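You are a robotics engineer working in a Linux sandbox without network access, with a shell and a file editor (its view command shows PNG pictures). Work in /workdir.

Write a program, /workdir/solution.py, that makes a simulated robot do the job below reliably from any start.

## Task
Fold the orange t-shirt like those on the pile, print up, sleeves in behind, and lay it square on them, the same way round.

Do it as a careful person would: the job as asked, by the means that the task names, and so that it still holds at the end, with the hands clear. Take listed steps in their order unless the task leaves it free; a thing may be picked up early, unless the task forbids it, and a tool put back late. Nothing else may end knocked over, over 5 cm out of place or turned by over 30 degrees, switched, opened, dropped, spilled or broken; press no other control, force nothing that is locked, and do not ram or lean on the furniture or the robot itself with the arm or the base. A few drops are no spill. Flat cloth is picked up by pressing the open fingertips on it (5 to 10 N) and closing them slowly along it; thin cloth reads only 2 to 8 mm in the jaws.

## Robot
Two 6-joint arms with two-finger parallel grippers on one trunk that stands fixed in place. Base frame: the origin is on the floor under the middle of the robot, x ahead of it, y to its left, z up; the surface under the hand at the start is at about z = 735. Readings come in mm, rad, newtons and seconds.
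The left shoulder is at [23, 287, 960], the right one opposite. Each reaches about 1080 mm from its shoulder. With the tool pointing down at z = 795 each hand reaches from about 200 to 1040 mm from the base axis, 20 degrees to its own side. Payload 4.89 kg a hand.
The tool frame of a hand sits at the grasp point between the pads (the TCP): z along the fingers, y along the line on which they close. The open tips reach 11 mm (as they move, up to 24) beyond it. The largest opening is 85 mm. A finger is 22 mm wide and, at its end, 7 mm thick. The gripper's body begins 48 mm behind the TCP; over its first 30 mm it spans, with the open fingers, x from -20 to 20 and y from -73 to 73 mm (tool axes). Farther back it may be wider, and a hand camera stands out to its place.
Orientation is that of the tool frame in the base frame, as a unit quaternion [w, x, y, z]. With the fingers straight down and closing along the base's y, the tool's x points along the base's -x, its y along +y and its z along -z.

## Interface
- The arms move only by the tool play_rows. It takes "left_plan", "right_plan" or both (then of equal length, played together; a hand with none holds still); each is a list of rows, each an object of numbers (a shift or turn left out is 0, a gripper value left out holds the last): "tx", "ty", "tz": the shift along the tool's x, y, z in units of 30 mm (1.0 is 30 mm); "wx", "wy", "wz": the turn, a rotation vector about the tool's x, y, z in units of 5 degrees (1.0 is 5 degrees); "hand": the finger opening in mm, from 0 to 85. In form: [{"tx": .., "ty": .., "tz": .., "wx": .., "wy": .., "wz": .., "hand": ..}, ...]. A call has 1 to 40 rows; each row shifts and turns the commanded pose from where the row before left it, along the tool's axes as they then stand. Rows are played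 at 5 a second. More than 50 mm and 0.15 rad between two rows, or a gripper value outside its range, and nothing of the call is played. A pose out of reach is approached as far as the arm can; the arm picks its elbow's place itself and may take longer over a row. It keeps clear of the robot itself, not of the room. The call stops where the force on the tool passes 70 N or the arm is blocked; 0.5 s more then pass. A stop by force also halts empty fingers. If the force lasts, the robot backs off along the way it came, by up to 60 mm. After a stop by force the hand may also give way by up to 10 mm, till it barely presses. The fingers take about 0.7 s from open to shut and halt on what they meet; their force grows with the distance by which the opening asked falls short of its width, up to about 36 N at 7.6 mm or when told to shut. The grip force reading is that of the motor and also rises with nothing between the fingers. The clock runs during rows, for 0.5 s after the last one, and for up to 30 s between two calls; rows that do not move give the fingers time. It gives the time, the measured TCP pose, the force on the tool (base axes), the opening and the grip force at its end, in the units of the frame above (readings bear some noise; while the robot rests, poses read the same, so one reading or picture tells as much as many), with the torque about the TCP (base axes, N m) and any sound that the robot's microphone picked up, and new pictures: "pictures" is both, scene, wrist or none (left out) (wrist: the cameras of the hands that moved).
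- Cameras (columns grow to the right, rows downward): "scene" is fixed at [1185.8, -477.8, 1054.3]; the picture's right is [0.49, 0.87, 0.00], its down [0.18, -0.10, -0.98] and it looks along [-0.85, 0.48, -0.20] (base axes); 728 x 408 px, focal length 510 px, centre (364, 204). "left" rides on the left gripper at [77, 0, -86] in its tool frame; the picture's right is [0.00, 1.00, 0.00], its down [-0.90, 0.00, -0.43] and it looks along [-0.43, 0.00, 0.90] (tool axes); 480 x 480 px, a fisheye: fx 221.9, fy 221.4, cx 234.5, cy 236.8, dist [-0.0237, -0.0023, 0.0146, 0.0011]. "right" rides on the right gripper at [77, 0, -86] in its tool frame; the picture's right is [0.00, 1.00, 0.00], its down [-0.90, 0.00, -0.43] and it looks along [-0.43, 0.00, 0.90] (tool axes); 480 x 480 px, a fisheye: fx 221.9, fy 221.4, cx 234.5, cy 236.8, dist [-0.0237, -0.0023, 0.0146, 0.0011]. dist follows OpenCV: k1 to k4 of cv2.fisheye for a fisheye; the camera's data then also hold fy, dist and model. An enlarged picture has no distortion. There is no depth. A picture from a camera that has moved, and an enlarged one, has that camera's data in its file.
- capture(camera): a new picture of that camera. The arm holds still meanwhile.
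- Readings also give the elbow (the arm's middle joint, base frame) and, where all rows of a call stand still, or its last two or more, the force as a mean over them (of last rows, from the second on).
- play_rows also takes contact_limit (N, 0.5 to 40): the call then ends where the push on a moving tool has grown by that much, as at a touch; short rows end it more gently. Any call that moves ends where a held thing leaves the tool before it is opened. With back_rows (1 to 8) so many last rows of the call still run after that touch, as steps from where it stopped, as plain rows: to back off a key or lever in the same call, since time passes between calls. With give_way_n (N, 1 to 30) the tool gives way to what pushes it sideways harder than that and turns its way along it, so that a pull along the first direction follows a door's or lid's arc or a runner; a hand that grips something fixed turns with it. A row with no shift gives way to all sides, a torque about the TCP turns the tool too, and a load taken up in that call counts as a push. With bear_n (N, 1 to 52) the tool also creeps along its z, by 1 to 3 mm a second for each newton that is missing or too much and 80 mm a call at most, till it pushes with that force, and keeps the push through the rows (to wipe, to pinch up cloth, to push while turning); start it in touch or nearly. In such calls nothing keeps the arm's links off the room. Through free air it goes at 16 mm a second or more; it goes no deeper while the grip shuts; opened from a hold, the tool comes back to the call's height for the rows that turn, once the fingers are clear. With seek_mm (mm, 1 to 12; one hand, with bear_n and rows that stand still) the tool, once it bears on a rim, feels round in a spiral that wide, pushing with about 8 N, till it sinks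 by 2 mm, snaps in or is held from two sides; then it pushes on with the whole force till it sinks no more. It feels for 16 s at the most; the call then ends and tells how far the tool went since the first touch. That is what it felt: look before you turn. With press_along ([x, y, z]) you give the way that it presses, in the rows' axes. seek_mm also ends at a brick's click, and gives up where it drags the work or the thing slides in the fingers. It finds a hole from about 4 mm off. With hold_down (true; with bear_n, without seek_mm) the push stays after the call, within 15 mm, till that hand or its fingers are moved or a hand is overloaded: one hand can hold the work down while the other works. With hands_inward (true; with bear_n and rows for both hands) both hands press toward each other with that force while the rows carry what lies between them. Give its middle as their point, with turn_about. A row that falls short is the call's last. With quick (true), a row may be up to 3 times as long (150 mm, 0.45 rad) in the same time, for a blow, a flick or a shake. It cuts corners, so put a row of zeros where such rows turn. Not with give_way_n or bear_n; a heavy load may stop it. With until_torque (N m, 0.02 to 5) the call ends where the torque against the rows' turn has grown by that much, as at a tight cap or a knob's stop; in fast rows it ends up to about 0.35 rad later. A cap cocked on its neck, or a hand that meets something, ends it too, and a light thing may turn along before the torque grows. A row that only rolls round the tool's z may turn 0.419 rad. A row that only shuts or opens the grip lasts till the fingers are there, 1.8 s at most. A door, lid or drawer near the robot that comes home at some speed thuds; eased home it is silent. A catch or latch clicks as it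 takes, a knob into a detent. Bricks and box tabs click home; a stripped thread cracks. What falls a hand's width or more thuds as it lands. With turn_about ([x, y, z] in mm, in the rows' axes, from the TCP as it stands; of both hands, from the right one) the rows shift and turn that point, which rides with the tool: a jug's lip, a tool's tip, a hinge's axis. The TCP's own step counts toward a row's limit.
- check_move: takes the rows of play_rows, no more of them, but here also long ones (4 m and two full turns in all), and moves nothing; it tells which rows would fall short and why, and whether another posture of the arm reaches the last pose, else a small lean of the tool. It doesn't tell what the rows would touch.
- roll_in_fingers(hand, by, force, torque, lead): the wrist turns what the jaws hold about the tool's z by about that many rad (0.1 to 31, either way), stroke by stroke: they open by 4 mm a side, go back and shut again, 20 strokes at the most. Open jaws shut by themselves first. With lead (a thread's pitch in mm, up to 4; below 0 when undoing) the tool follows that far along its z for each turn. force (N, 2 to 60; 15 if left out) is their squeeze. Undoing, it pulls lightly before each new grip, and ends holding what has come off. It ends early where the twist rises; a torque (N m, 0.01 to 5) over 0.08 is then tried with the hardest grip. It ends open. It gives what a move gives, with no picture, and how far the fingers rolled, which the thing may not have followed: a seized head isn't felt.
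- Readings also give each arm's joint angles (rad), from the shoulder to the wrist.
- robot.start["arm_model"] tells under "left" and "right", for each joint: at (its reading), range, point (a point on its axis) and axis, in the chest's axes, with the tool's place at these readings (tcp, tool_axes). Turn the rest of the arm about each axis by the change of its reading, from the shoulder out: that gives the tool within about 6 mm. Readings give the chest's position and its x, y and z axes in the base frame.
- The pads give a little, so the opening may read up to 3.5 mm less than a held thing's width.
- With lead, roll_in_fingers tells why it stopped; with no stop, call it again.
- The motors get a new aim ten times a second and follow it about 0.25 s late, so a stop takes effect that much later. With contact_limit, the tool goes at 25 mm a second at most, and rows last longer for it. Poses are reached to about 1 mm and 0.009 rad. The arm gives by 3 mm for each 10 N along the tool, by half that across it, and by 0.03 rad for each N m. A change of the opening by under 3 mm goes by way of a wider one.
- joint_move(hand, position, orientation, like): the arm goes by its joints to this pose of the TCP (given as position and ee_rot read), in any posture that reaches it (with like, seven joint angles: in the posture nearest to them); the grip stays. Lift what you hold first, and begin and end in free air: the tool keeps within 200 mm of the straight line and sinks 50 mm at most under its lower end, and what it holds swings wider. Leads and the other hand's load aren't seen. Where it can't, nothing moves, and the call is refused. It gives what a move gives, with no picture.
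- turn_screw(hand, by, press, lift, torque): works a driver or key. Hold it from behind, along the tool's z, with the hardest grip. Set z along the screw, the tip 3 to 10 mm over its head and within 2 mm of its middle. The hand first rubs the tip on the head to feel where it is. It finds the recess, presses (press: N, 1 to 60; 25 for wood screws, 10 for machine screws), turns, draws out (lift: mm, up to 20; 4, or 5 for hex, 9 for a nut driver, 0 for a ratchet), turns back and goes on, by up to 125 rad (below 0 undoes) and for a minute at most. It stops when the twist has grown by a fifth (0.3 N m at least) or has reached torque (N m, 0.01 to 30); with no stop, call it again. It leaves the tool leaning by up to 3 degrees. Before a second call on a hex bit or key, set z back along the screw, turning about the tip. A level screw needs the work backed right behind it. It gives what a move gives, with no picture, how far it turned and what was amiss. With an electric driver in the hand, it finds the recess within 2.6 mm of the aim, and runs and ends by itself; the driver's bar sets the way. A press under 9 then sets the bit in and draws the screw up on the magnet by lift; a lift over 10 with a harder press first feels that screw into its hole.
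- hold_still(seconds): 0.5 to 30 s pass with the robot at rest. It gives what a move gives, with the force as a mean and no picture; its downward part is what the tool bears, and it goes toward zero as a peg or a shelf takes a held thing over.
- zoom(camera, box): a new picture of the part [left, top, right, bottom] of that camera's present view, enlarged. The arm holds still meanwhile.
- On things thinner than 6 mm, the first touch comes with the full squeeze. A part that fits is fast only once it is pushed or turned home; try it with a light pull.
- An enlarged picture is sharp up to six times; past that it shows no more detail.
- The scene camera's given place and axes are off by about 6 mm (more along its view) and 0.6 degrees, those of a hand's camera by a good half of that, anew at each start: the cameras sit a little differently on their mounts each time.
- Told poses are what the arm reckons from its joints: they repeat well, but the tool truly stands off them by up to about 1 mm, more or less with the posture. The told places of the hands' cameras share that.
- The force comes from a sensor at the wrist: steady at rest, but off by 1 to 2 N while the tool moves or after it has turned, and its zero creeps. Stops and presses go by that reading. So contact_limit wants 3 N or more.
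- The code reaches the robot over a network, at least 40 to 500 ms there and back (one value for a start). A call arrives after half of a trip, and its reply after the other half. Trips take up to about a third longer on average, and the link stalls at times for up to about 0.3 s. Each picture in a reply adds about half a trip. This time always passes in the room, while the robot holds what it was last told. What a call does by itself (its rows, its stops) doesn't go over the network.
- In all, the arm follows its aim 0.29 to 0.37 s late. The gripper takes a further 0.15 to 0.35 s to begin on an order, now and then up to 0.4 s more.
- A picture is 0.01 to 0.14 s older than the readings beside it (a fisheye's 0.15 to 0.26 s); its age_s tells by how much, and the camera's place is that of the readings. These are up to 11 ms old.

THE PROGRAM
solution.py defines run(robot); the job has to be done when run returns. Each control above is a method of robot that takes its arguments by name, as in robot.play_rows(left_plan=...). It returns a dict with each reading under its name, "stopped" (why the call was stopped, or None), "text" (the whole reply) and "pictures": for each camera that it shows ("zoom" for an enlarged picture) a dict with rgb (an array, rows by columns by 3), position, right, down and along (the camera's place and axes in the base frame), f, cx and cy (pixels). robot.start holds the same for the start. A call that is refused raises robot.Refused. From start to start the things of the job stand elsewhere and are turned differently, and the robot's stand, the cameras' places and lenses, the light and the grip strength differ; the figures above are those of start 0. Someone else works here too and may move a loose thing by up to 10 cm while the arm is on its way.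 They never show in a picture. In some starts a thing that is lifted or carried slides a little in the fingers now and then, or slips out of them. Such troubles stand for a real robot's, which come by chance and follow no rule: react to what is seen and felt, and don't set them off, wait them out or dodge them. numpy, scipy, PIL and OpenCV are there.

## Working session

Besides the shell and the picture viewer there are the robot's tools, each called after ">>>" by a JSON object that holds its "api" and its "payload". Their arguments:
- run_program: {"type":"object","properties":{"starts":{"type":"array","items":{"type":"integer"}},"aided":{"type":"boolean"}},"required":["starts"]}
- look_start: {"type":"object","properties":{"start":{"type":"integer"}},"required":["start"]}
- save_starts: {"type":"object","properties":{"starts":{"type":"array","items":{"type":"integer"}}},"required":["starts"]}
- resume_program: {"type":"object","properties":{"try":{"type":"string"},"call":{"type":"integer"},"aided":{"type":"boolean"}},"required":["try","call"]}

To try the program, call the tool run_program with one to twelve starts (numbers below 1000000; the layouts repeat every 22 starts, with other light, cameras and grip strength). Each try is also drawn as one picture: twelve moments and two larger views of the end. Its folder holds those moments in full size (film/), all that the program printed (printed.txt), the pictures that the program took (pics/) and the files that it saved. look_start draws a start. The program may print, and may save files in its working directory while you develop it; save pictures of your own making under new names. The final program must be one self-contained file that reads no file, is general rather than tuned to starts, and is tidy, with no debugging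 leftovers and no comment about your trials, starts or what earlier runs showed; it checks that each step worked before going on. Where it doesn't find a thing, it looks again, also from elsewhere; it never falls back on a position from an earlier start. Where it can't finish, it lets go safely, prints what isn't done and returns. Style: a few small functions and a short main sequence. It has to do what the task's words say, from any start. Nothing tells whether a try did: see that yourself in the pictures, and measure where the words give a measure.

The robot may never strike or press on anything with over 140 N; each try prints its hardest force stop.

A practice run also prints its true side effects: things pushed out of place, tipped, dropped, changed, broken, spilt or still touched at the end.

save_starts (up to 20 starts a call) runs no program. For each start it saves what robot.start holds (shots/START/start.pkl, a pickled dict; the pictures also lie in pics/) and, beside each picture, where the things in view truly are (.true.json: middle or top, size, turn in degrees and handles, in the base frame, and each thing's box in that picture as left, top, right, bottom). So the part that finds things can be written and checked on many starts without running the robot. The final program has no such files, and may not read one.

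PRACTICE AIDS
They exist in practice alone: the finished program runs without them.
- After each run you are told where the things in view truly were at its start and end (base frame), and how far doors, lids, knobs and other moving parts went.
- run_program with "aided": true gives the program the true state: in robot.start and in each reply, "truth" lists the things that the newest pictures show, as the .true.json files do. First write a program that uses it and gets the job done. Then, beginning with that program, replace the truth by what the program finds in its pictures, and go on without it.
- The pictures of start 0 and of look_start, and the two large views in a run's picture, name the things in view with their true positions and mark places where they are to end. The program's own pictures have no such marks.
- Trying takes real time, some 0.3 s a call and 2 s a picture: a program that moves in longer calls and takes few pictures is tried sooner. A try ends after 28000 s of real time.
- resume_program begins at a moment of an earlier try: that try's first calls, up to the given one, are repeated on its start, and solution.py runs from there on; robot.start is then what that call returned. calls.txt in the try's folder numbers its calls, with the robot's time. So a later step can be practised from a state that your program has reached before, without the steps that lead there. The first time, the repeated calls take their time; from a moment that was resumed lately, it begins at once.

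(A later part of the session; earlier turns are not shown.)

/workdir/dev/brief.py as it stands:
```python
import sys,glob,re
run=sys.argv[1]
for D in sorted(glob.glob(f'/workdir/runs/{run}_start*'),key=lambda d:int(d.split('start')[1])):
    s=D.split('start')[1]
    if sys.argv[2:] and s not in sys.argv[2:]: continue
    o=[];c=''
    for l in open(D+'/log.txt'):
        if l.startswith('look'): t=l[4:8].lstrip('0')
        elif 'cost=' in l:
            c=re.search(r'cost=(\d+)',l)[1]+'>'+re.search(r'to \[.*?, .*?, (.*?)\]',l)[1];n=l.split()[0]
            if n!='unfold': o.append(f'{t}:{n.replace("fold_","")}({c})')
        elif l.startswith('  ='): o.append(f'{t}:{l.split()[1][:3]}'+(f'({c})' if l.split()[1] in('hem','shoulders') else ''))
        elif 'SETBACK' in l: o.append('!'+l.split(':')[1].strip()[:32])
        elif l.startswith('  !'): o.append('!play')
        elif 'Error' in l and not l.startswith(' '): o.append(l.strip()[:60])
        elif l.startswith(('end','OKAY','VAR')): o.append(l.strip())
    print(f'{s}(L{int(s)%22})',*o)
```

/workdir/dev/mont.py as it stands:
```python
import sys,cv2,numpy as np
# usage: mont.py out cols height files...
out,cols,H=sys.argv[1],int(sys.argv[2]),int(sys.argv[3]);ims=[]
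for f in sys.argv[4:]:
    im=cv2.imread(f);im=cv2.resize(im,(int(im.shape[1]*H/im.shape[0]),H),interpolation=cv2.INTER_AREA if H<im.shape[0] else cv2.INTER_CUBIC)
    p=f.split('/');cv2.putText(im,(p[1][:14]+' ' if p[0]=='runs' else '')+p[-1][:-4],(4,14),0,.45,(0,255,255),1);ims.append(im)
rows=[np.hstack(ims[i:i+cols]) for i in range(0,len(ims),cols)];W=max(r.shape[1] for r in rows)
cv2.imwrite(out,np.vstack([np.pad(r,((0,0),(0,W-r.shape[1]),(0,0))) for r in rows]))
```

```bash
cd /workdir && cat src/g_shirt.py src/h_spread.py src/i_fold.py src/j_steps.py; cat dev/x.py
```

```text
# ---------------------------------------------------------------- the shirt

# Left halves of outlines, from the neck round to the middle of the lower edge; x points to the collar.
FLAT = np.array([[228, 0], [230, 35], [238, 57], [230, 70], [198, 170], [130, 285], [46, 230], [70, 178],
                 [-238, 165], [-238, 0]], float)
STRIP = np.array([*FLAT[:4], [217, 108], [-238, 89], [-238, 0]])
PACK = np.array([*STRIP[:5], [-6, 100], [-6, 0]]) - [116, 0]
DIAGONAL = 570.0


def outline(left_half, right_half=None):
    return trace(np.concatenate([left_half, (left_half if right_half is None else right_half)[::-1] * [1, -1]]))


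def sleeveless(line):
    return line[abs(line[:, 1]) < 176]


BODY = sleeveless(outline(FLAT))
LOWER_HALF = BODY[BODY[:, 0] < -30]
YOKE = BODY[BODY[:, 0] > 208]


class Shirt(namedtuple("Shirt", "pose depth printed picture", defaults=(None, False, None))):
    """The shirt's pose, a map of how deep each spot lies in it, and whether its print shows; or a pose to come."""

    def points(self):
        return GROUND[self.depth > 0]

    def hold(self, x, y, normal, grip=THIN):
        """The hold on the edge that runs near a point of the shirt, with the outward normal in degrees."""
        spot, steps = within(self.pose, x, y, normal * DEG), np.arange(-110, 51)
        if self.depth is None:
            return within(spot, -grip.bite)
        inside = value_at(self.depth, spot[:2] + np.outer(steps, toward(spot[2]))) > 0
        if not inside.any():
            raise Setback("an edge of the shirt is missing")
        return within(spot, steps[inside].max() - grip.bite)

    def tips(self, spots):
        """Holds at these points of the edge, but none close to an earlier one."""
        points, holds = self.points(), []
        for spot in spots:
            hold = within(np.r_[spot, heading(spot - points[norm(points - spot) < 60].mean(0))], -THIN.bite)
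            if all(span([hold, other]) > 45 for other in holds):
                holds.append(hold)
        return holds

    def ends(self, origin):
        """Holds at the outermost points, the farthest from origin first."""
        hull = cv2.convexHull(np.float32(self.points()))[:, 0]
        return self.tips(hull[np.argsort(-norm(hull - origin[:2]))])

    def sleeves(self):
        """Holds at the tips of the sleeves, with 1 for the shirt's own left one and -1 for the right."""
        for side in (1, -1):
            tip, corner = placed([FLAT[5] * [1, side], FLAT[-2] * [1, -side]], self.pose)
            for end in [end for end in self.ends(corner) if norm(end[:2] - tip) < 150][:1]:
                yield end, -side if self.printed else side

    def likely_sleeves(self):
        """Holds at the corners; first come those that are sharp and have a notch like an armpit beside them."""
        points, rim = self.points(), GROUND[abs(self.depth) < CELL]
        hull = cv2.convexHull(np.float32(rim))
        notch = np.array([cv2.pointPolygonTest(hull, point, True) for point in rim])
        return self.tips(sorted(self.corners(), key=lambda corner: (norm(points - corner) < 100).sum() / 50
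                                - notch[norm(rim - corner) < 130].max()))

    def corners(self):
        return cv2.approxPolyDP(cv2.convexHull(np.float32(self.points())), 12, True)[:, 0]

    def misfits(self, line):
        return abs(value_at(self.depth, placed(line, self.pose)))

    def misfit(self, line):
        return np.minimum(self.misfits(line), 30).mean()

    def overhang(self, line):
        """How far the cloth reaches beyond an outline."""
        polygon = np.float32(placed(line, self.pose))
        return -min(cv2.pointPolygonTest(polygon, corner, True) for corner in self.corners().tolist())

    def fitted(self, line, guesses=()):
        """The shirt with the pose, near its present one or a guess, at which this line follows its edge best."""
        guesses = [self.pose, *self.pose + at(70 * toward(np.arange(6) * np.pi / 3), 0), *guesses]
        return min((self._replace(pose=refine(line, self.depth, pose)) for pose in guesses),
                   key=lambda fit: fit.misfit(line))


def find_hem(shirt):
    """The shirt with its true pose if its lower half lies flat; else None."""
    guesses = [within(between(*pair), -FLAT[-1, 0]) for pair in permutations(shirt.corners(), 2)
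               if 240 < norm(pair[0] - pair[1]) < 380]
    fit = shirt.fitted(LOWER_HALF, guesses)
    return fit if fit.misfit(LOWER_HALF) < 7.3 and value_at(fit.depth, placed([-90, 0], fit.pose)) > 135 else None


def find_shoulders(shirt):
    """The shirt with its true pose if its shoulders and one sleeve lie flat; else None."""
    fits = []
    for side in (1, -1):
        line = trace(np.concatenate([FLAT[7::-1], FLAT[:5] * [1, -1]]) * [1, side])
        guesses = [within(np.r_[tip, between(*[tip, other][::side])[2]], *FLAT[5] * [-1, -side])
                   for tip, other in permutations(shirt.corners(), 2) if norm(tip - other) > 420]
        fit = shirt.fitted(line, guesses)
        fits.append((fit.misfit(line), fit))
    misfit, fit = min(fits, key=first)
    return fit if misfit < 7.5 and value_at(fit.depth, placed([120, 0], fit.pose)) > 85 else None


# ---------------------------------------------------------------- ways to spread the shirt out

# An edge by which two hands spread the shirt: where one of them may take it (x, y, normal),
# and the descents for it with their costs.
Edge = namedtuple("Edge", "name spots descents")
SHOULDERS = Edge("shoulders", [(201, 158, 25)], [(0, trailing(430, 1.3))])
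HEM = Edge("hem", [(-238, -y, 180) for y in (146, 130, 114, 98, 82)],
           [((45 - drag) / 20, trailing(455, 1.3, drag)) for drag in (45, 15, -15, -50, -90)])


def trails(room, ends):
    """Hang the shirt from an end and trail it out where the hands can get at both its tips.

    Each end comes with the side to which it is to go: 1 for the left, -1 for the right.
    """
    def taken_up(cost, site):
        return effort(room, [Option(cost, dragging([within(site, *tip) for tip in tips], site, [site], 0), site)])

    tips = np.array([[0, 0, 0], [2 * THIN.bite - DIAGONAL, 0, np.pi]])
    cone = [[50, 20], [-225, 95], [-455, 130], [-535, 80]]
    spots, pairs = list(islice(sites(room, cone, [tips[:, None, :2]], 0), 400)), []
    for side in (1, -1):
        places = ((taken_up(cost, site), site) for cost, site in spots if side * np.sin(site[2]) > 0.4)
        for cost, site in islice((place for place in places if place[0] < np.inf), 20):
            pairs += [(cost + 2 * rank + 30 * (side != wish), end, site) for rank, (end, wish) in enumerate(ends)]
    for cost, end, site in sorted(pairs, key=first):
        level = (PILE_HEIGHT + 10) * (value_at(room.off_pile, end[:2]) < -20)
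        ways = next(laying([end], end, site, np.cos(site[2] - end[2]) < 0, trailing(DIAGONAL - 25, 1.6), 1, level))
        yield Option(cost, ways, within(site, -240))


def stretches(room, left, right):
    """Hang the shirt between two ends that lie far apart, and lay it out with them on these sides."""
    width = span([left, right])
    widen = np.clip(510 / (width + 1), 1, 1.04)
    shape = [[15, widen * width / 2 + 40], [-100, 250], [-235, 190], [-375, 150]]
    jobs = [[[[-60, 240]], [[-350, -80]]], [[[-60, -240]], [[-350, 80]]]]
    for cost, site in sites(room, shape, jobs, -10) if width > 440 else ():
        ahead = np.cos(site[2])
        holds = [left, right] if ahead > 0 else [right, left]
        ways = next(laying(holds, between(*holds), site, False, trailing(360, 1.3), widen))
        yield Option(cost + 5 * (abs(ahead) < 0.5) + 3 * (ahead * room.handed > 0), ways, within(site, -150))


def spreads(room, shirt, edge, places, flip):
    """Hang the shirt from an edge and lay it flat at one of these places."""
    def cramped(spot):
        return value_at(room.open, placed([40, 0], shirt.hold(*spot))) < 4

    spots = [min(np.multiply(edge.spots, [1, side, side]), key=cramped) for side in (1, -1)]
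    holds = [shirt.hold(*spot) for spot in spots]
    for cost, site, descent in sorted(((cost + more, site, descent) for cost, site in places
                                       for more, descent in edge.descents), key=first):
        flat = [Shirt(site).hold(*spot) for spot in spots]
        widen = np.clip((span(flat) + 8) / span(holds), 1, 1.09)
        for ways in laying(holds, between(*holds), between(*flat), flip, descent, widen):
            yield Option(cost, ways, site)


def tugs(shirt):
    """Draw the shoulders out where the shirt lies too short."""
    length, full = (np.mean([span([s.hold(222, y, 0), s.hold(-238, y, 180)]) for y in (95, -95)])
                    for s in (shirt, Shirt(shirt.pose)))
    slack = full - length
    if slack > 14:
        holds = [shirt.hold(186 - slack, side * 186, side * 45) for side in (1, -1)]
        yield Option(0, dragging(holds, shirt.pose, [shirt.pose, within(shirt.pose, slack + 10)], 0), shirt.pose)


def folding_places(room):
    """Poses of the flat shirt at which the hands can lay it down and make all its folds, with their costs."""
    def costs(shirt):
        yield effort(room, side_folds(shirt, -1))
        yield effort(room, side_folds(shirt, 1))
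        yield effort(room, half_folds(room, Shirt(within(shirt.pose, -5))))
        yield effort(room, [landing(room, shirt.pose)])
        yield 2 * (effort(room, half_folds(room, Shirt(within(shirt.pose, -30)))) == np.inf)
        yield 0.6 * min(effort(room, spreads(room, shirt, HEM, [(0, shirt.pose)], False)), 15)

    side = np.array([[[90, 228], [90, -8]], [[-155, 141], [-155, 40]]])
    hem = np.array([[-211, 66], [-20, 66]])
    jobs = [side, side * [1, -1], [[[180, 150]] * 2, [[180, -150]] * 2], [hem, hem * [1, -1]]]
    candidates = islice(sites(room, [*FLAT[:5], [135, 265], [25, 240], *FLAT[7:]], jobs, -22, 20), 400)
    places = ((1.3 * cost + total(costs(Shirt(site))), site) for cost, site in candidates)
    places = sorted(islice((place for place in places if place[0] < np.inf), 70), key=first)
    if not places:
        raise Setback("there is no room to fold the shirt")
    return places


def landing(room, site):
    """The end of the ways that spread the shirt by its shoulders."""
    option = next(spreads(room, Shirt(site), SHOULDERS, [(0, site)], False))
    return option._replace(ways=[way[-4:] for way in option.ways])


def handedness(room):
    """1 if at the best place the shirt's own left shoulder falls to the left hand, else -1."""
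    option = landing(room, room.places[0][1])
    _, paths, _ = plans(room, [option])[0]
    return 1 if paths["left"].way is option.ways[0] else -1


# ---------------------------------------------------------------- ways to fold the shirt

CREASE = np.array([[219.0, 120.0], [-238.0, 90.0]])


def side_folds(shirt, side):
    """Turn one side of the shirt, with its sleeve, over onto its back."""
    crease = between(*placed(CREASE * [1, side], shirt.pose)[::-side])
    for (x, y), low in product(((108, 266), (85, 252)), (-216, -185, -155, -125)):
        ways = [folding(shirt.hold(x, y * side, 105 * side), crease, 26, 0.85, 1.4),
                folding(shirt.hold(low, 168 * side, 90 * side), crease, 18, 0.65, 0.9)]
        yield Option((108 - x) / 10 + (low + 216) / 20, ways, shirt.pose)


def half_folds(room, shirt):
    """Turn the hem up behind the collar."""
    holds = [shirt.hold(-238, y, 180, THICK) for y in (66, -66)]
    hem = relative(between(*holds)[:2], shirt.pose)[0] - THICK.bite
    crease = within(shirt.pose, (hem + 214) / 2, 0, np.pi)
    for pull in (0, 70, 110, 150, 195, 245):
        pack = within(shirt.pose, 112 - pull)
        cost = pull / 100 + 5 * crowding(value_at(room.open, placed(outline(PACK), pack)).min(), -40, 50)
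        yield Option(cost, [folding(hold, crease, 34, 0.6, 1.3, pull) for hold in holds], pack)


def fold_edge(pack):
    return [pack.hold(PACK[-1, 0], y, 180, THICK) for y in (75, -75)]


def carries(room, pack):
    """Hang the pack from its fold as far out over the pile's collars as the hands get, and draw it onto the pile."""
    holds = fold_edge(pack)
    source = np.r_[between(*holds)[:2], pack.pose[2] + np.pi]
    beyond = np.array([[280, 255, 0.2, 1], [280, 218, 0.2, 1], [172, 208, 0.35, 1],
                       [99, 165, 0.5, 0.8], [51, 105, 0.6, 0.8], [0, 63, 0.7, 0.8]])
    above = np.array([[160, 240, 1.2, 1.1], [160, 222, 1.2, 1.1], [135, 210, 1.1, 1.1],
                      [90, 182, 1.0, 1], [42, 130, 0.9, 1], [0, 63, 0.8, 1]])
    lingering = [4, 1, 1, 1, 1, 1]
    for share in np.linspace(0, 1, 21):
        descent = np.repeat(beyond + share * (above - beyond), lingering, 0)
        for ways in laying(holds, source, within(room.pile, -101 - 9 * share**2, 0, np.pi), True, descent, 1.03):
            yield Option(40 * share**4, ways, room.pile)


def turns(room, pack):
    """Drag the pack round to where it can be taken up for the pile."""
    holds = fold_edge(pack)
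    for cost, site in sites(room, PACK, [[[[-95, 75]], [[-95, -75]]]], 10):
        spin = wrap(site[2] - pack.pose[2])
        if abs(spin) > 2.2 or abs(wrap(site[2] - room.pile[2])) < 0.7:
            continue
        site = np.r_[site[:2], pack.pose[2] + spin]
        poses = [*np.linspace(pack.pose, within(site, 50), 6), site]
        if min(value_at(room.open, placed(outline(PACK), pose)).min() for pose in poses[2:]) > 0:
            ways = dragging(holds, pack.pose, poses, 0.5)
            if effort(room, [Option(0, ways, site)]) < np.inf:
                for then in plans(room, carries(room, Shirt(site)), 1)[:1]:
                    yield Option(cost + abs(spin) + then[0], ways, site)


# ---------------------------------------------------------------- the steps of the job

PATIENCE = 3600


def persist(step, arms, *arguments):
    """Carry out a step; where something is missed, look again and have another go."""
    for arms.misses in range(4):
        try:
            return step(arms, *arguments)
        except Miss as miss:
            reason = str(miss)
            print("Looking again:", reason)
    raise Setback(reason)


def make_out(shirt):
    """The shirt with its true pose, if that can be told, and the edges by which it can then be spread."""
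    hem = find_hem(shirt)
    if hem:
        body = hem.fitted(BODY)
        return (body, [HEM, SHOULDERS]) if np.percentile(body.misfits(BODY), 95) < 30 else (hem, [HEM])
    top = find_shoulders(shirt)
    if top:
        return top._replace(printed=top.printed or shows_neckline(top.picture, within(top.pose, 226), 5)), [SHOULDERS]
    return shirt, []


def ready_to_fold(room, shirt, leeway):
    sleeves = value_at(shirt.depth, placed([[110, 207 - 3 * leeway], [110, 3 * leeway - 207]], shirt.pose))
    if (shirt.printed or sleeves.min() < 0 or shirt.misfit(YOKE) > 5.5 + leeway / 4
            or np.percentile(shirt.misfits(BODY), 95) > 10.5 + leeway):
        return False
    folds = side_folds(shirt, 1), side_folds(shirt, -1), half_folds(room, Shirt(within(shirt.pose, -5)))
    return all(plans(room, options, 1) for options in folds)


def spreads_in_a_row(done):
    return len(list(takewhile(lambda name: name in ("shoulders", "hem", "tug"), done[::-1])))


def moves(room, shirt, edges, done):
    """What would bring the shirt nearer to lying flat, the most direct first, as (name, options)."""
    if edges and spreads_in_a_row(done) < 6:
        if done[-1:] == ["hem"] and HEM in edges and not shirt.printed:
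            yield "tug", tugs(shirt)
        for edge in edges:
            yield edge.name, spreads(room, shirt, edge, room.places, shirt.printed)
        if HEM not in edges and not shirt.printed:
            yield "shoulders", spreads(room, shirt, SHOULDERS, room.places, True)
    if edges:
        sleeves = [(sleeve, side * room.handed) for sleeve, side in shirt.sleeves()]
        for sleeve, side in sleeves if HEM in edges and done[-2:] != ["stretch"] * 2 else ():
            yield "stretch", stretches(room, *[sleeve, shirt.ends(sleeve)[0]][::side])
        yield "trail", trails(room, sleeves[::(-1)**done.count("trail")])
    if shirt and done[-1:] == ["trail"]:
        near = shirt.ends(within(shirt.pose, -2000))[0]
        ends = shirt.ends(near)
        yield "stretch", stretches(room, *sorted([near, ends[0]], key=lambda end: -end[1]))
        yield "trail", trails(room, [(end, room.handed) for end in ends])
    elif shirt and done:
        ends = shirt.likely_sleeves()
        ends.insert(0, ends.pop(done.count("stretch") % 3 == 2))
        yield "trail", trails(room, [(end, room.handed) for end in ends])
    if shirt:
        yield "trail", trails(room, [(end, -1) for end in shirt.ends(shirt.points().mean(0))])
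    on_pile = np.roll([[70, 65, 1], [-80, 0, np.pi], [0, 0, 0], [70, -65, -1]], -len(done), 0)
    yield "lift", trails(room, [(within(room.pile, *hold), 1) for hold in on_pile])


def unfold(arms, pose, done):
    """Make the next move toward a flat shirt; tell the shirt's pose and the move's name, or None if it is flat."""
    room, shirt, edges = arms.room, look_at_shirt(arms, pose, 500, 5), []
    if not room.places:
        room.places = folding_places(room)
        room.handed = handedness(room)
    if shirt and done[-1:] != ["trail"]:
        shirt, edges = make_out(shirt)
    if done and edges and ready_to_fold(room, shirt, np.clip(2 * spreads_in_a_row(done) - 2, 0, 5)):
        return shirt.pose, None
    for name, options in moves(room, shirt, edges, done):
        choices = plans(room, options)
        if choices:
            return perform(arms, shirt, choices), name
    raise Setback("the hands can't get at the shirt")


def lay_flat(arms, pose):
    """Get the shirt lying flat and print down where the hands can fold it."""
    done = []
    while arms.state["time"] < PATIENCE:
        pose, name = persist(unfold, arms, pose, done)
        if not name:
            return pose
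        done.append(name)
    raise Setback("the shirt won't lie flat")


def recognise(arms, pose, line, thickness, tolerance, overhang=np.inf):
    """The shirt, which the step before should have left with this outline."""
    shirt = look_at_shirt(arms, pose, 460, thickness)
    shirt = shirt and shirt.fitted(line)
    if not shirt or np.percentile(shirt.misfits(line), 90) > tolerance or shirt.overhang(line) > overhang:
        raise Setback("the shirt doesn't lie as it should")
    return shirt


def fold_side(arms, pose, line, side):
    shirt = recognise(arms, pose, line, 6, 20)
    return perform(arms, shirt, plans(arms.room, side_folds(shirt, side)))


def fold_in_half(arms, pose):
    shirt = recognise(arms, pose, outline(STRIP), 10, 18, 24)
    return perform(arms, shirt, plans(arms.room, half_folds(arms.room, shirt)), THICK)


def deliver(arms, pose, may_turn):
    """Carry the pack to the pile, or else turn it so that it can be carried; tell where it then lies."""
    room = arms.room
    look_at_pile(arms, room.pile[:2])
    pack = recognise(arms, pose, outline(PACK), 15, 18, 24)
    choices = plans(room, carries(room, pack))
    cost = choices[0][0] if choices else np.inf
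    if may_turn and cost > 15:
        choices = [plan for plan in plans(room, turns(room, pack)) if plan[0] < cost - 10] or choices
    return perform(arms, pack, choices, THICK, 150)


def fold_and_stack(arms, pose):
    pose = lay_flat(arms, pose)
    pose = persist(fold_side, arms, pose, BODY, 1)
    pose = persist(fold_side, arms, pose, sleeveless(outline(STRIP, FLAT)), -1)
    pose = persist(fold_in_half, arms, pose)
    for may_turn in (True, True, False):
        pose = persist(deliver, arms, pose, may_turn)
        if pose is arms.room.pile:
            return check_stack(arms)


def do_job(arms):
    pose = persist(survey, arms)
    for _ in range(20):
        try:
            return fold_and_stack(arms, pose)
        except Setback as setback:
            if arms.state["time"] > PATIENCE:
                raise
            print("Starting over:", setback)
            pose = arms.room.places[0][1] if arms.room.places else pose
    raise Setback("too many tries went wrong")


def run(robot):
    arms = Arms(robot)
    try:
        do_job(arms)
        print("The shirt lies folded on the pile.")
    except (Setback, robot.Refused) as reason:
        print("Not done: the shirt is not folded neatly on the pile;", reason)
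        let_go(arms, HANDS)
def pile_pic(arms):
    room=arms.room;n=int(arms.state['time'])
    pic=_S['pic'];P=placed(np.moveaxis(np.mgrid[200:-200:-1,200:-200:-1],0,-1),room.pile)
    im=np.uint8(np.moveaxis(colours_at(pic,at(P,TABLE+55)),0,-1))[...,::-1].copy();cv2.rectangle(im,(93,78),(307,322),(255,255,0));cv2.imwrite(f'top{n:04d}.png',im);L('FINAL',*(rel(room) or []))
    pickle.dump(dict(pic=pic,before=_S['pilepic'],pile=room.pile,truth=_S['truth']),open(f'final{n:04d}.pkl','wb'))
    side_view(arms,room.pile[:2],f'{n:04d}')
```

```bash
cd /workdir && python3 dev/brief.py 046; grep FINAL runs/046*/log.txt | cut -c10-260; python3 dev/mont.py v/a.png 5 320 runs/046*/top*.png; ls runs/046*/top*.png | cut -c10-
```

```text
198(L0) 24:tra 79:tra 110:str 143:hem(31>12) 177:hem(31>12) !the fingers caught no cloth [3.5 248:hem(31>12) 281:Non 284:side(3>9) 314:side(5>9) 347:in_half(2>8) 387:deliver(10>-55) OKAY end real=1829
200(L2) 24:tra 72:tra 103:str 134:sho(38>-6) 167:hem(46>-6) 197:tug 223:hem(44>-6) 253:tug 279:hem(45>-6) 308:str 340:tra 371:str 401:sho(38>-6) 434:tra 467:str 499:tra 533:str 563:sho(38>-6) 600:hem(45>-6) 629:tra 661:str !play 692:sho(39>-6) 726:hem(45>-6) 756:tug 781:hem(44>-6) 811:tug 836:hem(44>-6) 866:str 900:sho(37>-6) 933:tra 970:str 1001:sho(38>-6) 1035:tra 1075:str 1107:sho(37>-6) 1139:tra 1170:str 1199:sho(38>-6) 1232:tra 1266:str RuntimeError: time end real=3635
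201(L3) 22:tra 69:tra 99:str 129:sho(30>-18) 162:hem(37>-18) 193:tug 219:hem(38>-18) 248:Non 250:side(5>-20) 278:side(1>-19) 304:in_half(2>-19) 340:deliver(5>-48) !the collar is not in the middle 389:lif 419:tra 449:tra 482:str 514:sho(30>-18) 549:tra 583:str 615:sho(30>-18) 647:tra 681:str 712:tra 746:str 778:sho(32>-18) 814:tra 850:str 881:tra 919:str 949:sho(30>-18) 982:tra 1018:str 1049:tra 1079:str !play !play !the shirt slipped or the hands w 1134:hem(39>-18) !an edge of the shirt is missing  1167:hem(36>-18) !an edge of the shirt is missing  1198:str 1229:tra 1260:str 1291:hem(37>-18) RuntimeError: time end real=3611
203(L5) 21:tra 78:tra 106:str 135:hem(23>108) 172:hem(25>108) 209:Non 212:side(1>107) 235:side(2>108) !the hands can't get there [85.2, 264:tra 294:str 326:tra 361:str 390:sho(22>-18) 430:hem(25>114) 467:str 519:sho(22>-18) 550:hem(23>108) 588:Non 591:side(1>107) 615:side(3>108) 640:in_half(5>107) 677:deliver(4>-48) OKAY end real=2518
205(L7) 27:tra 86:tra 124:str 154:sho(26>-12) 192:hem(29>-12) 227:hem(28>-12) 260:Non 262:side(3>-10) !play 299:side(2>-10) 329:in_half(2>-10) 368:deliver(5>90) 421:deliver(2>-2) OKAY end real=1797
206(L8) !there is no room to fold the shi !there is no room to fold the shi !there is no room to fold the shi !there is no room to fold the shi !there is no room to fold the shi !there is no room to fold the shi !there is no room to fold the shi !there is no room to fold the shi !there is no room to fold the shi !there is no room to fold the shi !there is no room to fold the shi !there is no room to fold the shi !there is no room to fold the shi !there is no room to fold the shi !there is no room to fold the shi !there is no room to fold the shi !there is no room to fold the shi !there is no room to fold the shi !there is no room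 to fold the shi !there is no room to fold the shi end real=270
208(L10) 23:tra 61:tra 91:str 125:tra 153:str 188:tra 218:str 255:tra 286:str 323:sho(33>84) 367:sho(32>84) 410:sho(31>84) 451:Non 454:side(0>87) 480:side(2>88) 508:in_half(6>89) 546:deliver(8>84) 615:deliver(5>-8) OKAY end real=2282
209(L11) 22:tra 75:tra 103:str 135:sho(24>-102) 172:hem(24>-102) 205:Non 207:side(2>-102) 236:side(4>-100) 262:in_half(3>-99) 299:deliver(3>-36) !the shirt sticks out over the pi 355:lif 387:tra 416:str 447:tra 480:str 515:sho(24>12) 549:Non 551:side(4>9) 580:side(3>12) 610:in_half(2>11) 646:deliver(9>-37) !the shirt sticks out over the pi 704:lif 738:tra 769:str 802:sho(24>-102) 845:hem(26>-108) 877:hem(25>-102) 908:hem(25>-102) 940:hem(25>-102) 971:hem(25>-102) 1005:tra 1040:tra 1068:str 1098:sho(24>-102) 1138:hem(26>-102) RuntimeError: time end real=3613
210(L12) 25:tra 84:tra 125:str 152:hem(31>-180) 187:hem(27>6) 222:hem(25>6) 255:hem(25>6) 287:hem(25>6) 319:hem(25>6) 351:Non 360:side(0>9) 386:side(2>10) 416:in_half(2>10) 457:deliver(25>-42) 502:deliver(27>5) !the shirt sticks out over the pi 567:lif 611:tra 650:str 686:sho(20>6) 724:hem(25>6) 757:hem(25>6) 790:hem(25>6) 823:hem(25>6) 856:hem(25>6) 888:str 917:sho(20>6) 954:hem(25>6) 987:hem(25>6) 1020:hem(25>6) 1053:hem(25>6) 1085:hem(25>6) 1119:str 1151:sho(20>6) 1186:hem(25>6) 1218:hem(25>6) 1251:hem(25>6) 1284:hem(25>6) 1316:hem(25>6) 1348:str 1378:sho(20>6) 1412:hem(25>6) RuntimeError: time end real=3625
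213(L15) 24:tra 79:tra 106:str 136:hem(18>-180) 166:hem(19>-180) 200:hem(19>-180) 232:Non 235:side(1>178) 261:side(2>-180) 293:in_half(3>179) 329:deliver(2>-17) OKAY end real=1695
217(L19) 23:tra 77:tra 107:str 142:sho(32>-12) 176:Non 181:side(5>-13) 210:side(2>-15) 240:in_half(2>-14) 275:deliver(6>-57) !the print is not in the middle 345:lif 380:tra 411:str 446:tra 477:str 511:sho(32>-12) !the fingers caught no cloth [2.3 583:hem(39>-12) 615:hem(40>-12) 648:tug 676:hem(40>-12) 711:tug 740:str 775:sho(33>-12) 810:tra !the fingers caught no cloth [2.8 877:str 910:tra 947:str 980:sho(32>-12) 1014:hem(38>-12) !the fingers caught no cloth [3.2 1087:tug 1115:Non 1119:side(5>-12) !play !play 1153:side(3>-12) 1182:in_half(2>-12) !the fingers caught no cloth [0.0 RuntimeError: time end real=3639
219(L21) 22:tra 78:tra 115:str 146:sho(21>12) 178:Non 185:side(1>12) 211:side(2>13) 237:in_half(2>13) 272:deliver(11>-72) 338:deliver(6>22) OKAY end real=1642
start198/log.txt:FINAL h [77, 34, 58] [83, -70, 54] s [49, -86, 57] [44, 75, 57] n [116, 10, 43] box [-119, -94, 57] [110, -101, 47] [107, 105, 61] [-118, 92, 59] top 76.0
start201/log.txt:FINAL h [110, 73, 47] [98, -54, 53] s [40, -79, 58] [45, 98, 51] n [118, -13, 42] box [-120, -94, 52] [107, -112, 56] [105, 118, 56] [-109, 102, 61] top 76.0
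start203/log.txt:FINAL h [102, 115, 33] [87, -65, 51] s [82, -32, 48] [69, 42, 48] n [134, 7, 31] box [-110, -102, 63] [130, -110, 41] [116, 118, 43] [-113, 87, 58] top 77.0
start205/log.txt:FINAL h [99, 69, 47] [100, -56, 53] s [55, -76, 58] [50, 92, 57] n [121, 5, 39] box [-125, 75, 61] [-109, -95, 50] [119, -96, 47] [103, 116, 49] top 83.0
start208/log.txt:FINAL h [91, 58, 48] [92, -54, 45] s [0, -77, 61] [6, 33, 62] n [121, 12, 41] box [-122, 87, 67] [-95, -106, 70] [130, -67, 52] [94, 108, 54] top 81.0
start209/log.txt:FINAL h [103, 107, 46] [88, -73, 52] s [41, -67, 57] [42, 19, 57] n [120, 12, 43] box [-118, 92, 61] [-114, -104, 62] [125, -91, 53] [89, 129, 42] top 74.0
start209/log.txt:FINAL h [97, 76, 49] [75, -91, 49] s [65, -29, 47] [8, 35, 53] n [120, -10, 43] box [-109, 109, 58] [-130, -94, 52] [98, -135, 37] [113, 87, 59] top 77.0
start210/log.txt:FINAL h [74, 104, 43] [70, -28, 43] s [69, -29, 72] [68, 12, 64] n [94, 17, 43] box [-105, 105, 62] [-121, -92, 61] [96, -113, 46] [98, 120, 75] top 86.0
start213/log.txt:FINAL h [101, 17, 51] [97, -60, 49] s [53, 31, 66] [74, -15, 48] n [131, 7, 31] box [-103, -96, 73] [129, -95, 43] [113, 125, 36] [-110, 98, 55] top 75.0
start217/log.txt:FINAL h [81, 88, 54] [87, -79, 49] s [63, -61, 57] [68, 70, 60] n [136, -32, 28] box [-107, -98, 57] [133, -114, 48] [122, 123, 50] [-102, 92, 59] top 78.0
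start219/log.txt:FINAL h [106, 65, 52] [101, -80, 51] s [43, 16, 46] [37, 87, 58] n [119, 3, 43] box [-119, 88, 64] [-118, -95, 58] [108, -111, 57] [100, 114, 60] top 76.0
start198/top0434.png
start201/top0379.png
start203/top0712.png
start205/top0458.png
start208/top0660.png
start209/top0337.png
start209/top0687.png
start210/top0552.png
start213/top0362.png
start217/top0327.png
start219/top0376.png
```

View /workdir/v/a.png

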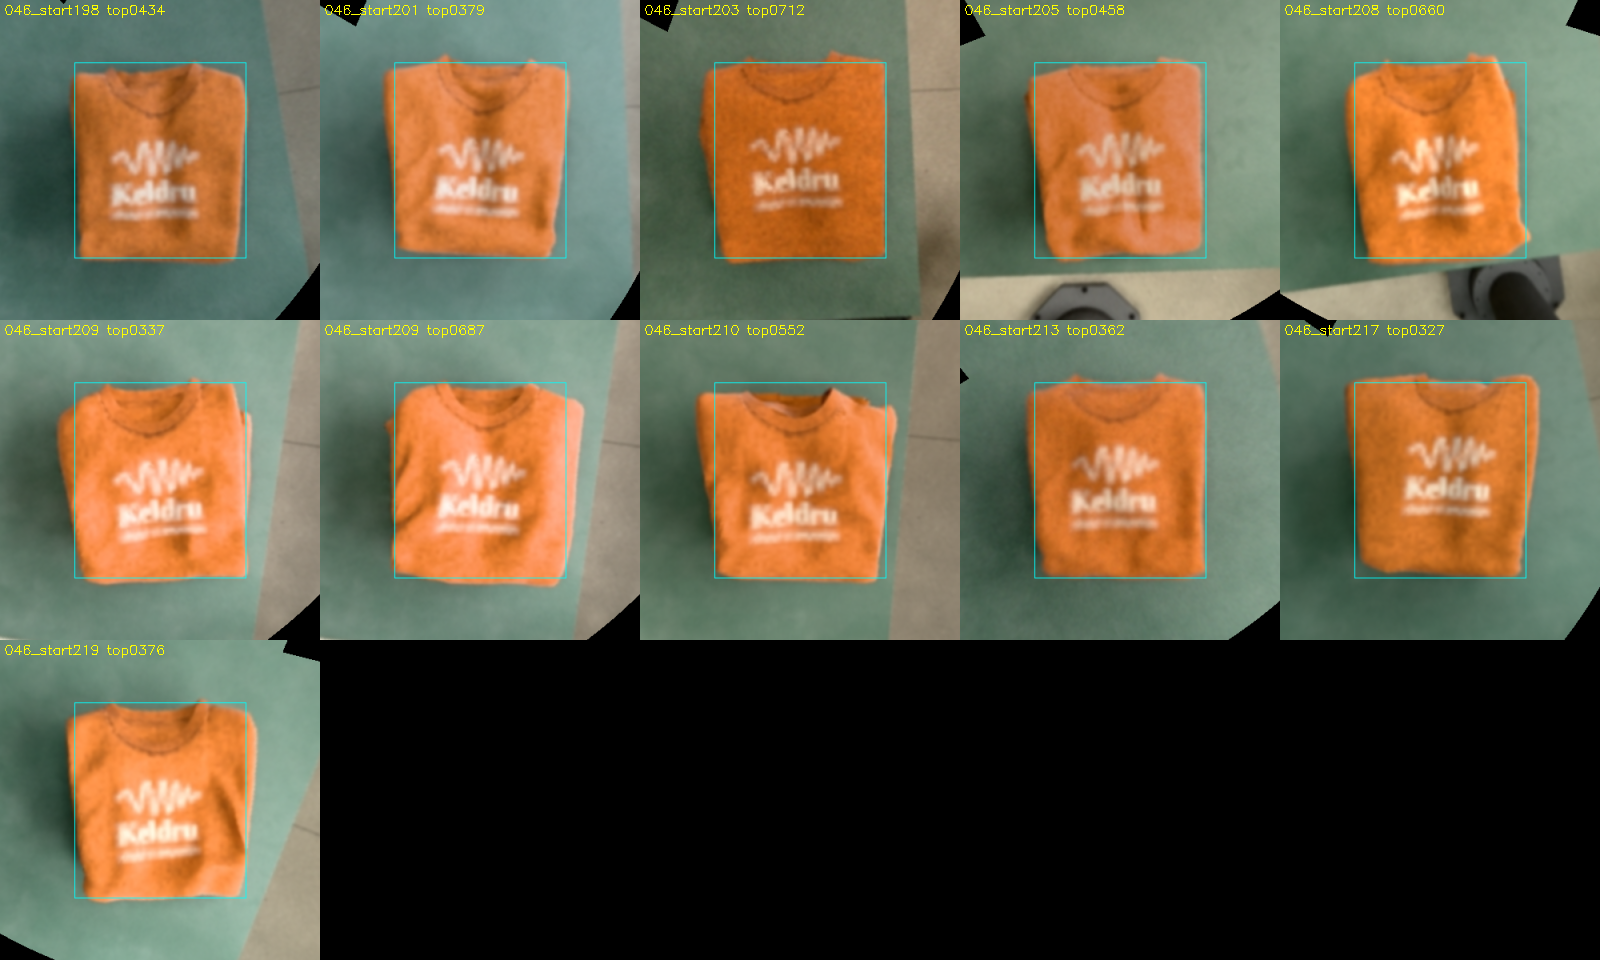

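```bash
cd /workdir && python3 dev/mont.py v/b.png 4 270 runs/046*/side_*.png; cat dev/pick.py; python3 dev/pick.py 046 8 200 800 200:125-345 201:120-250 201:500-720 201:1120-1200 217:570-745
```

```text
__name__='x';exec(open('/workdir/dev/looks.py').read())
run,cols,size,span=sys.argv[1:5];ims=[]
for a in sys.argv[5:]:
    s,r=a.split(':');lo,hi=map(int,r.split('-'))
    row=[tile(f,int(size),int(span)) for f in sorted(glob.glob(f'/workdir/runs/{run}_start{s}/look*.pkl')) if lo<=int(f[-8:-4])<=hi]
    ims+=row+[row[0]*0]*(-len(row)%int(cols))
grid(ims,int(cols))
```

View /workdir/v/b.png

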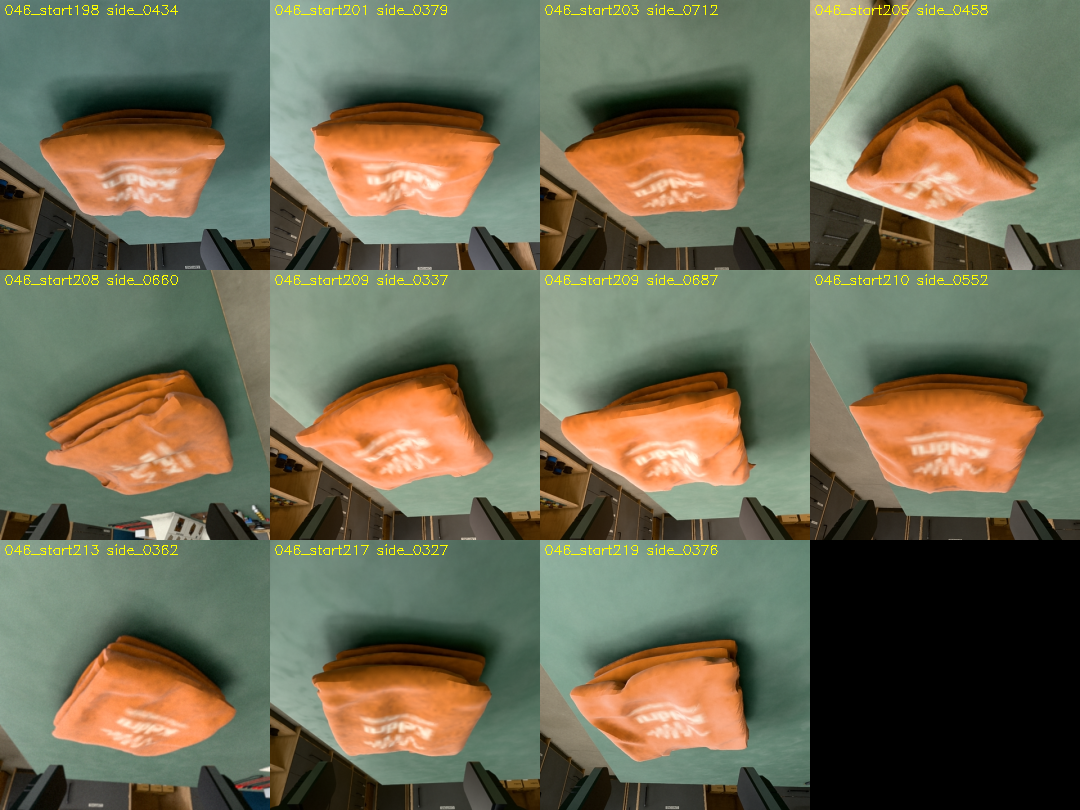

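View /workdir/v/a.png

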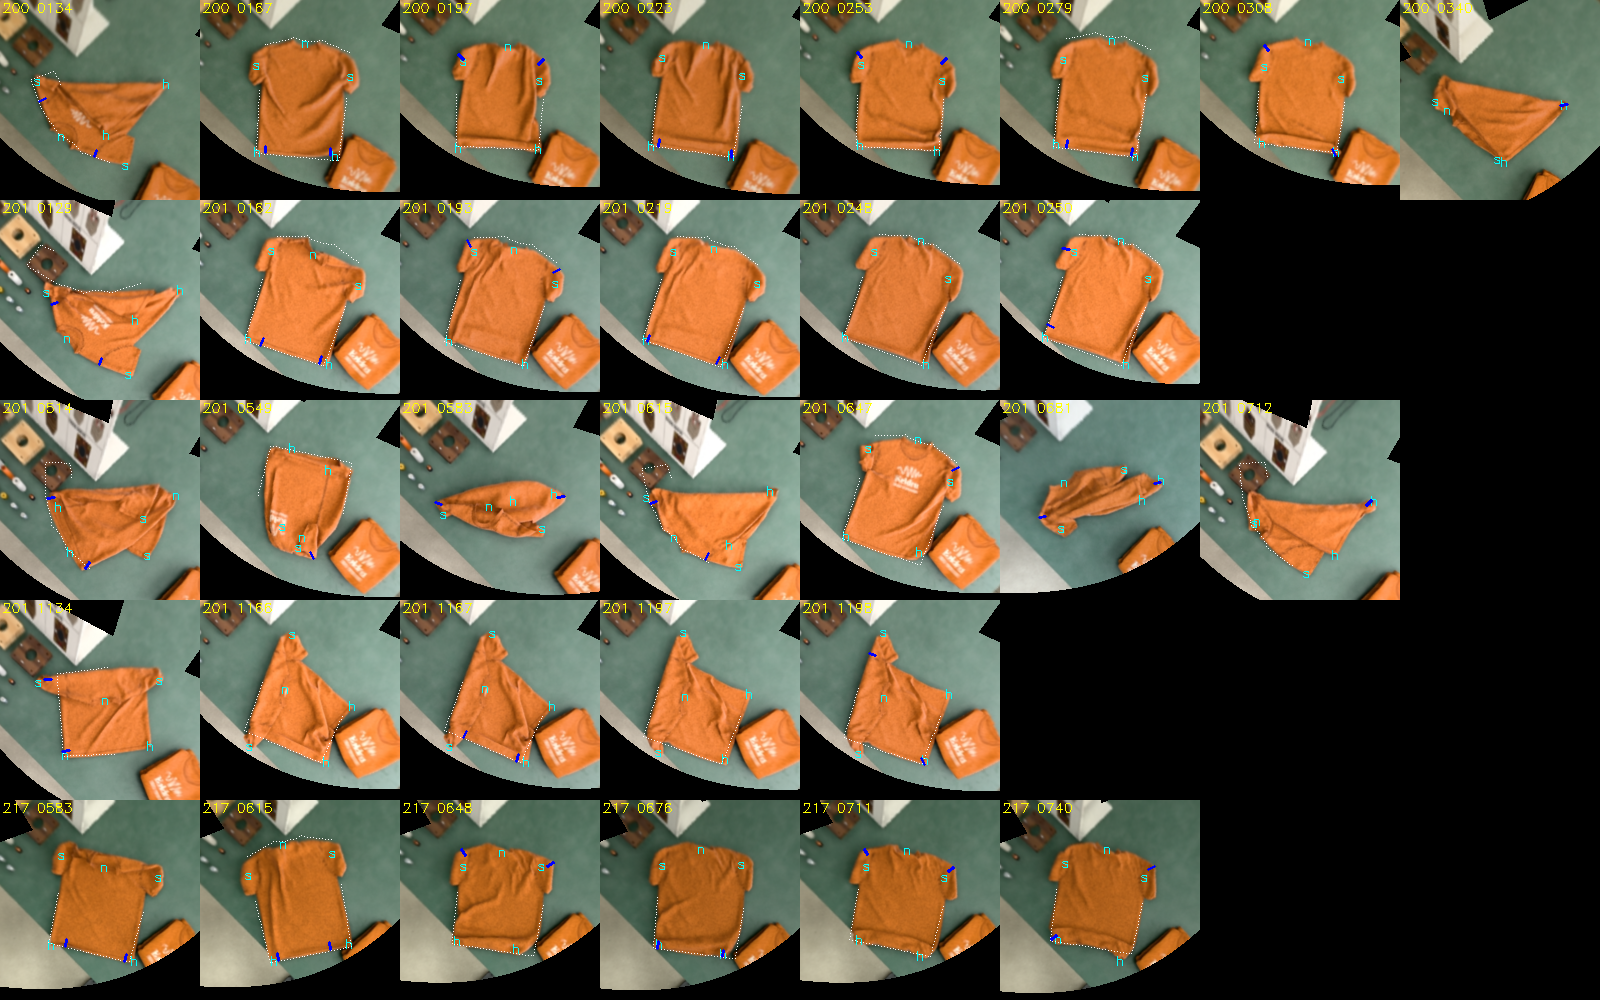

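```bash
cd /workdir && python3 dev/pick.py 046 8 200 800 198:140-400 209:130-300 209:800-1010 210:150-390 210:680-890 205:150-370 213:130-330
```

```text
(no output)
```

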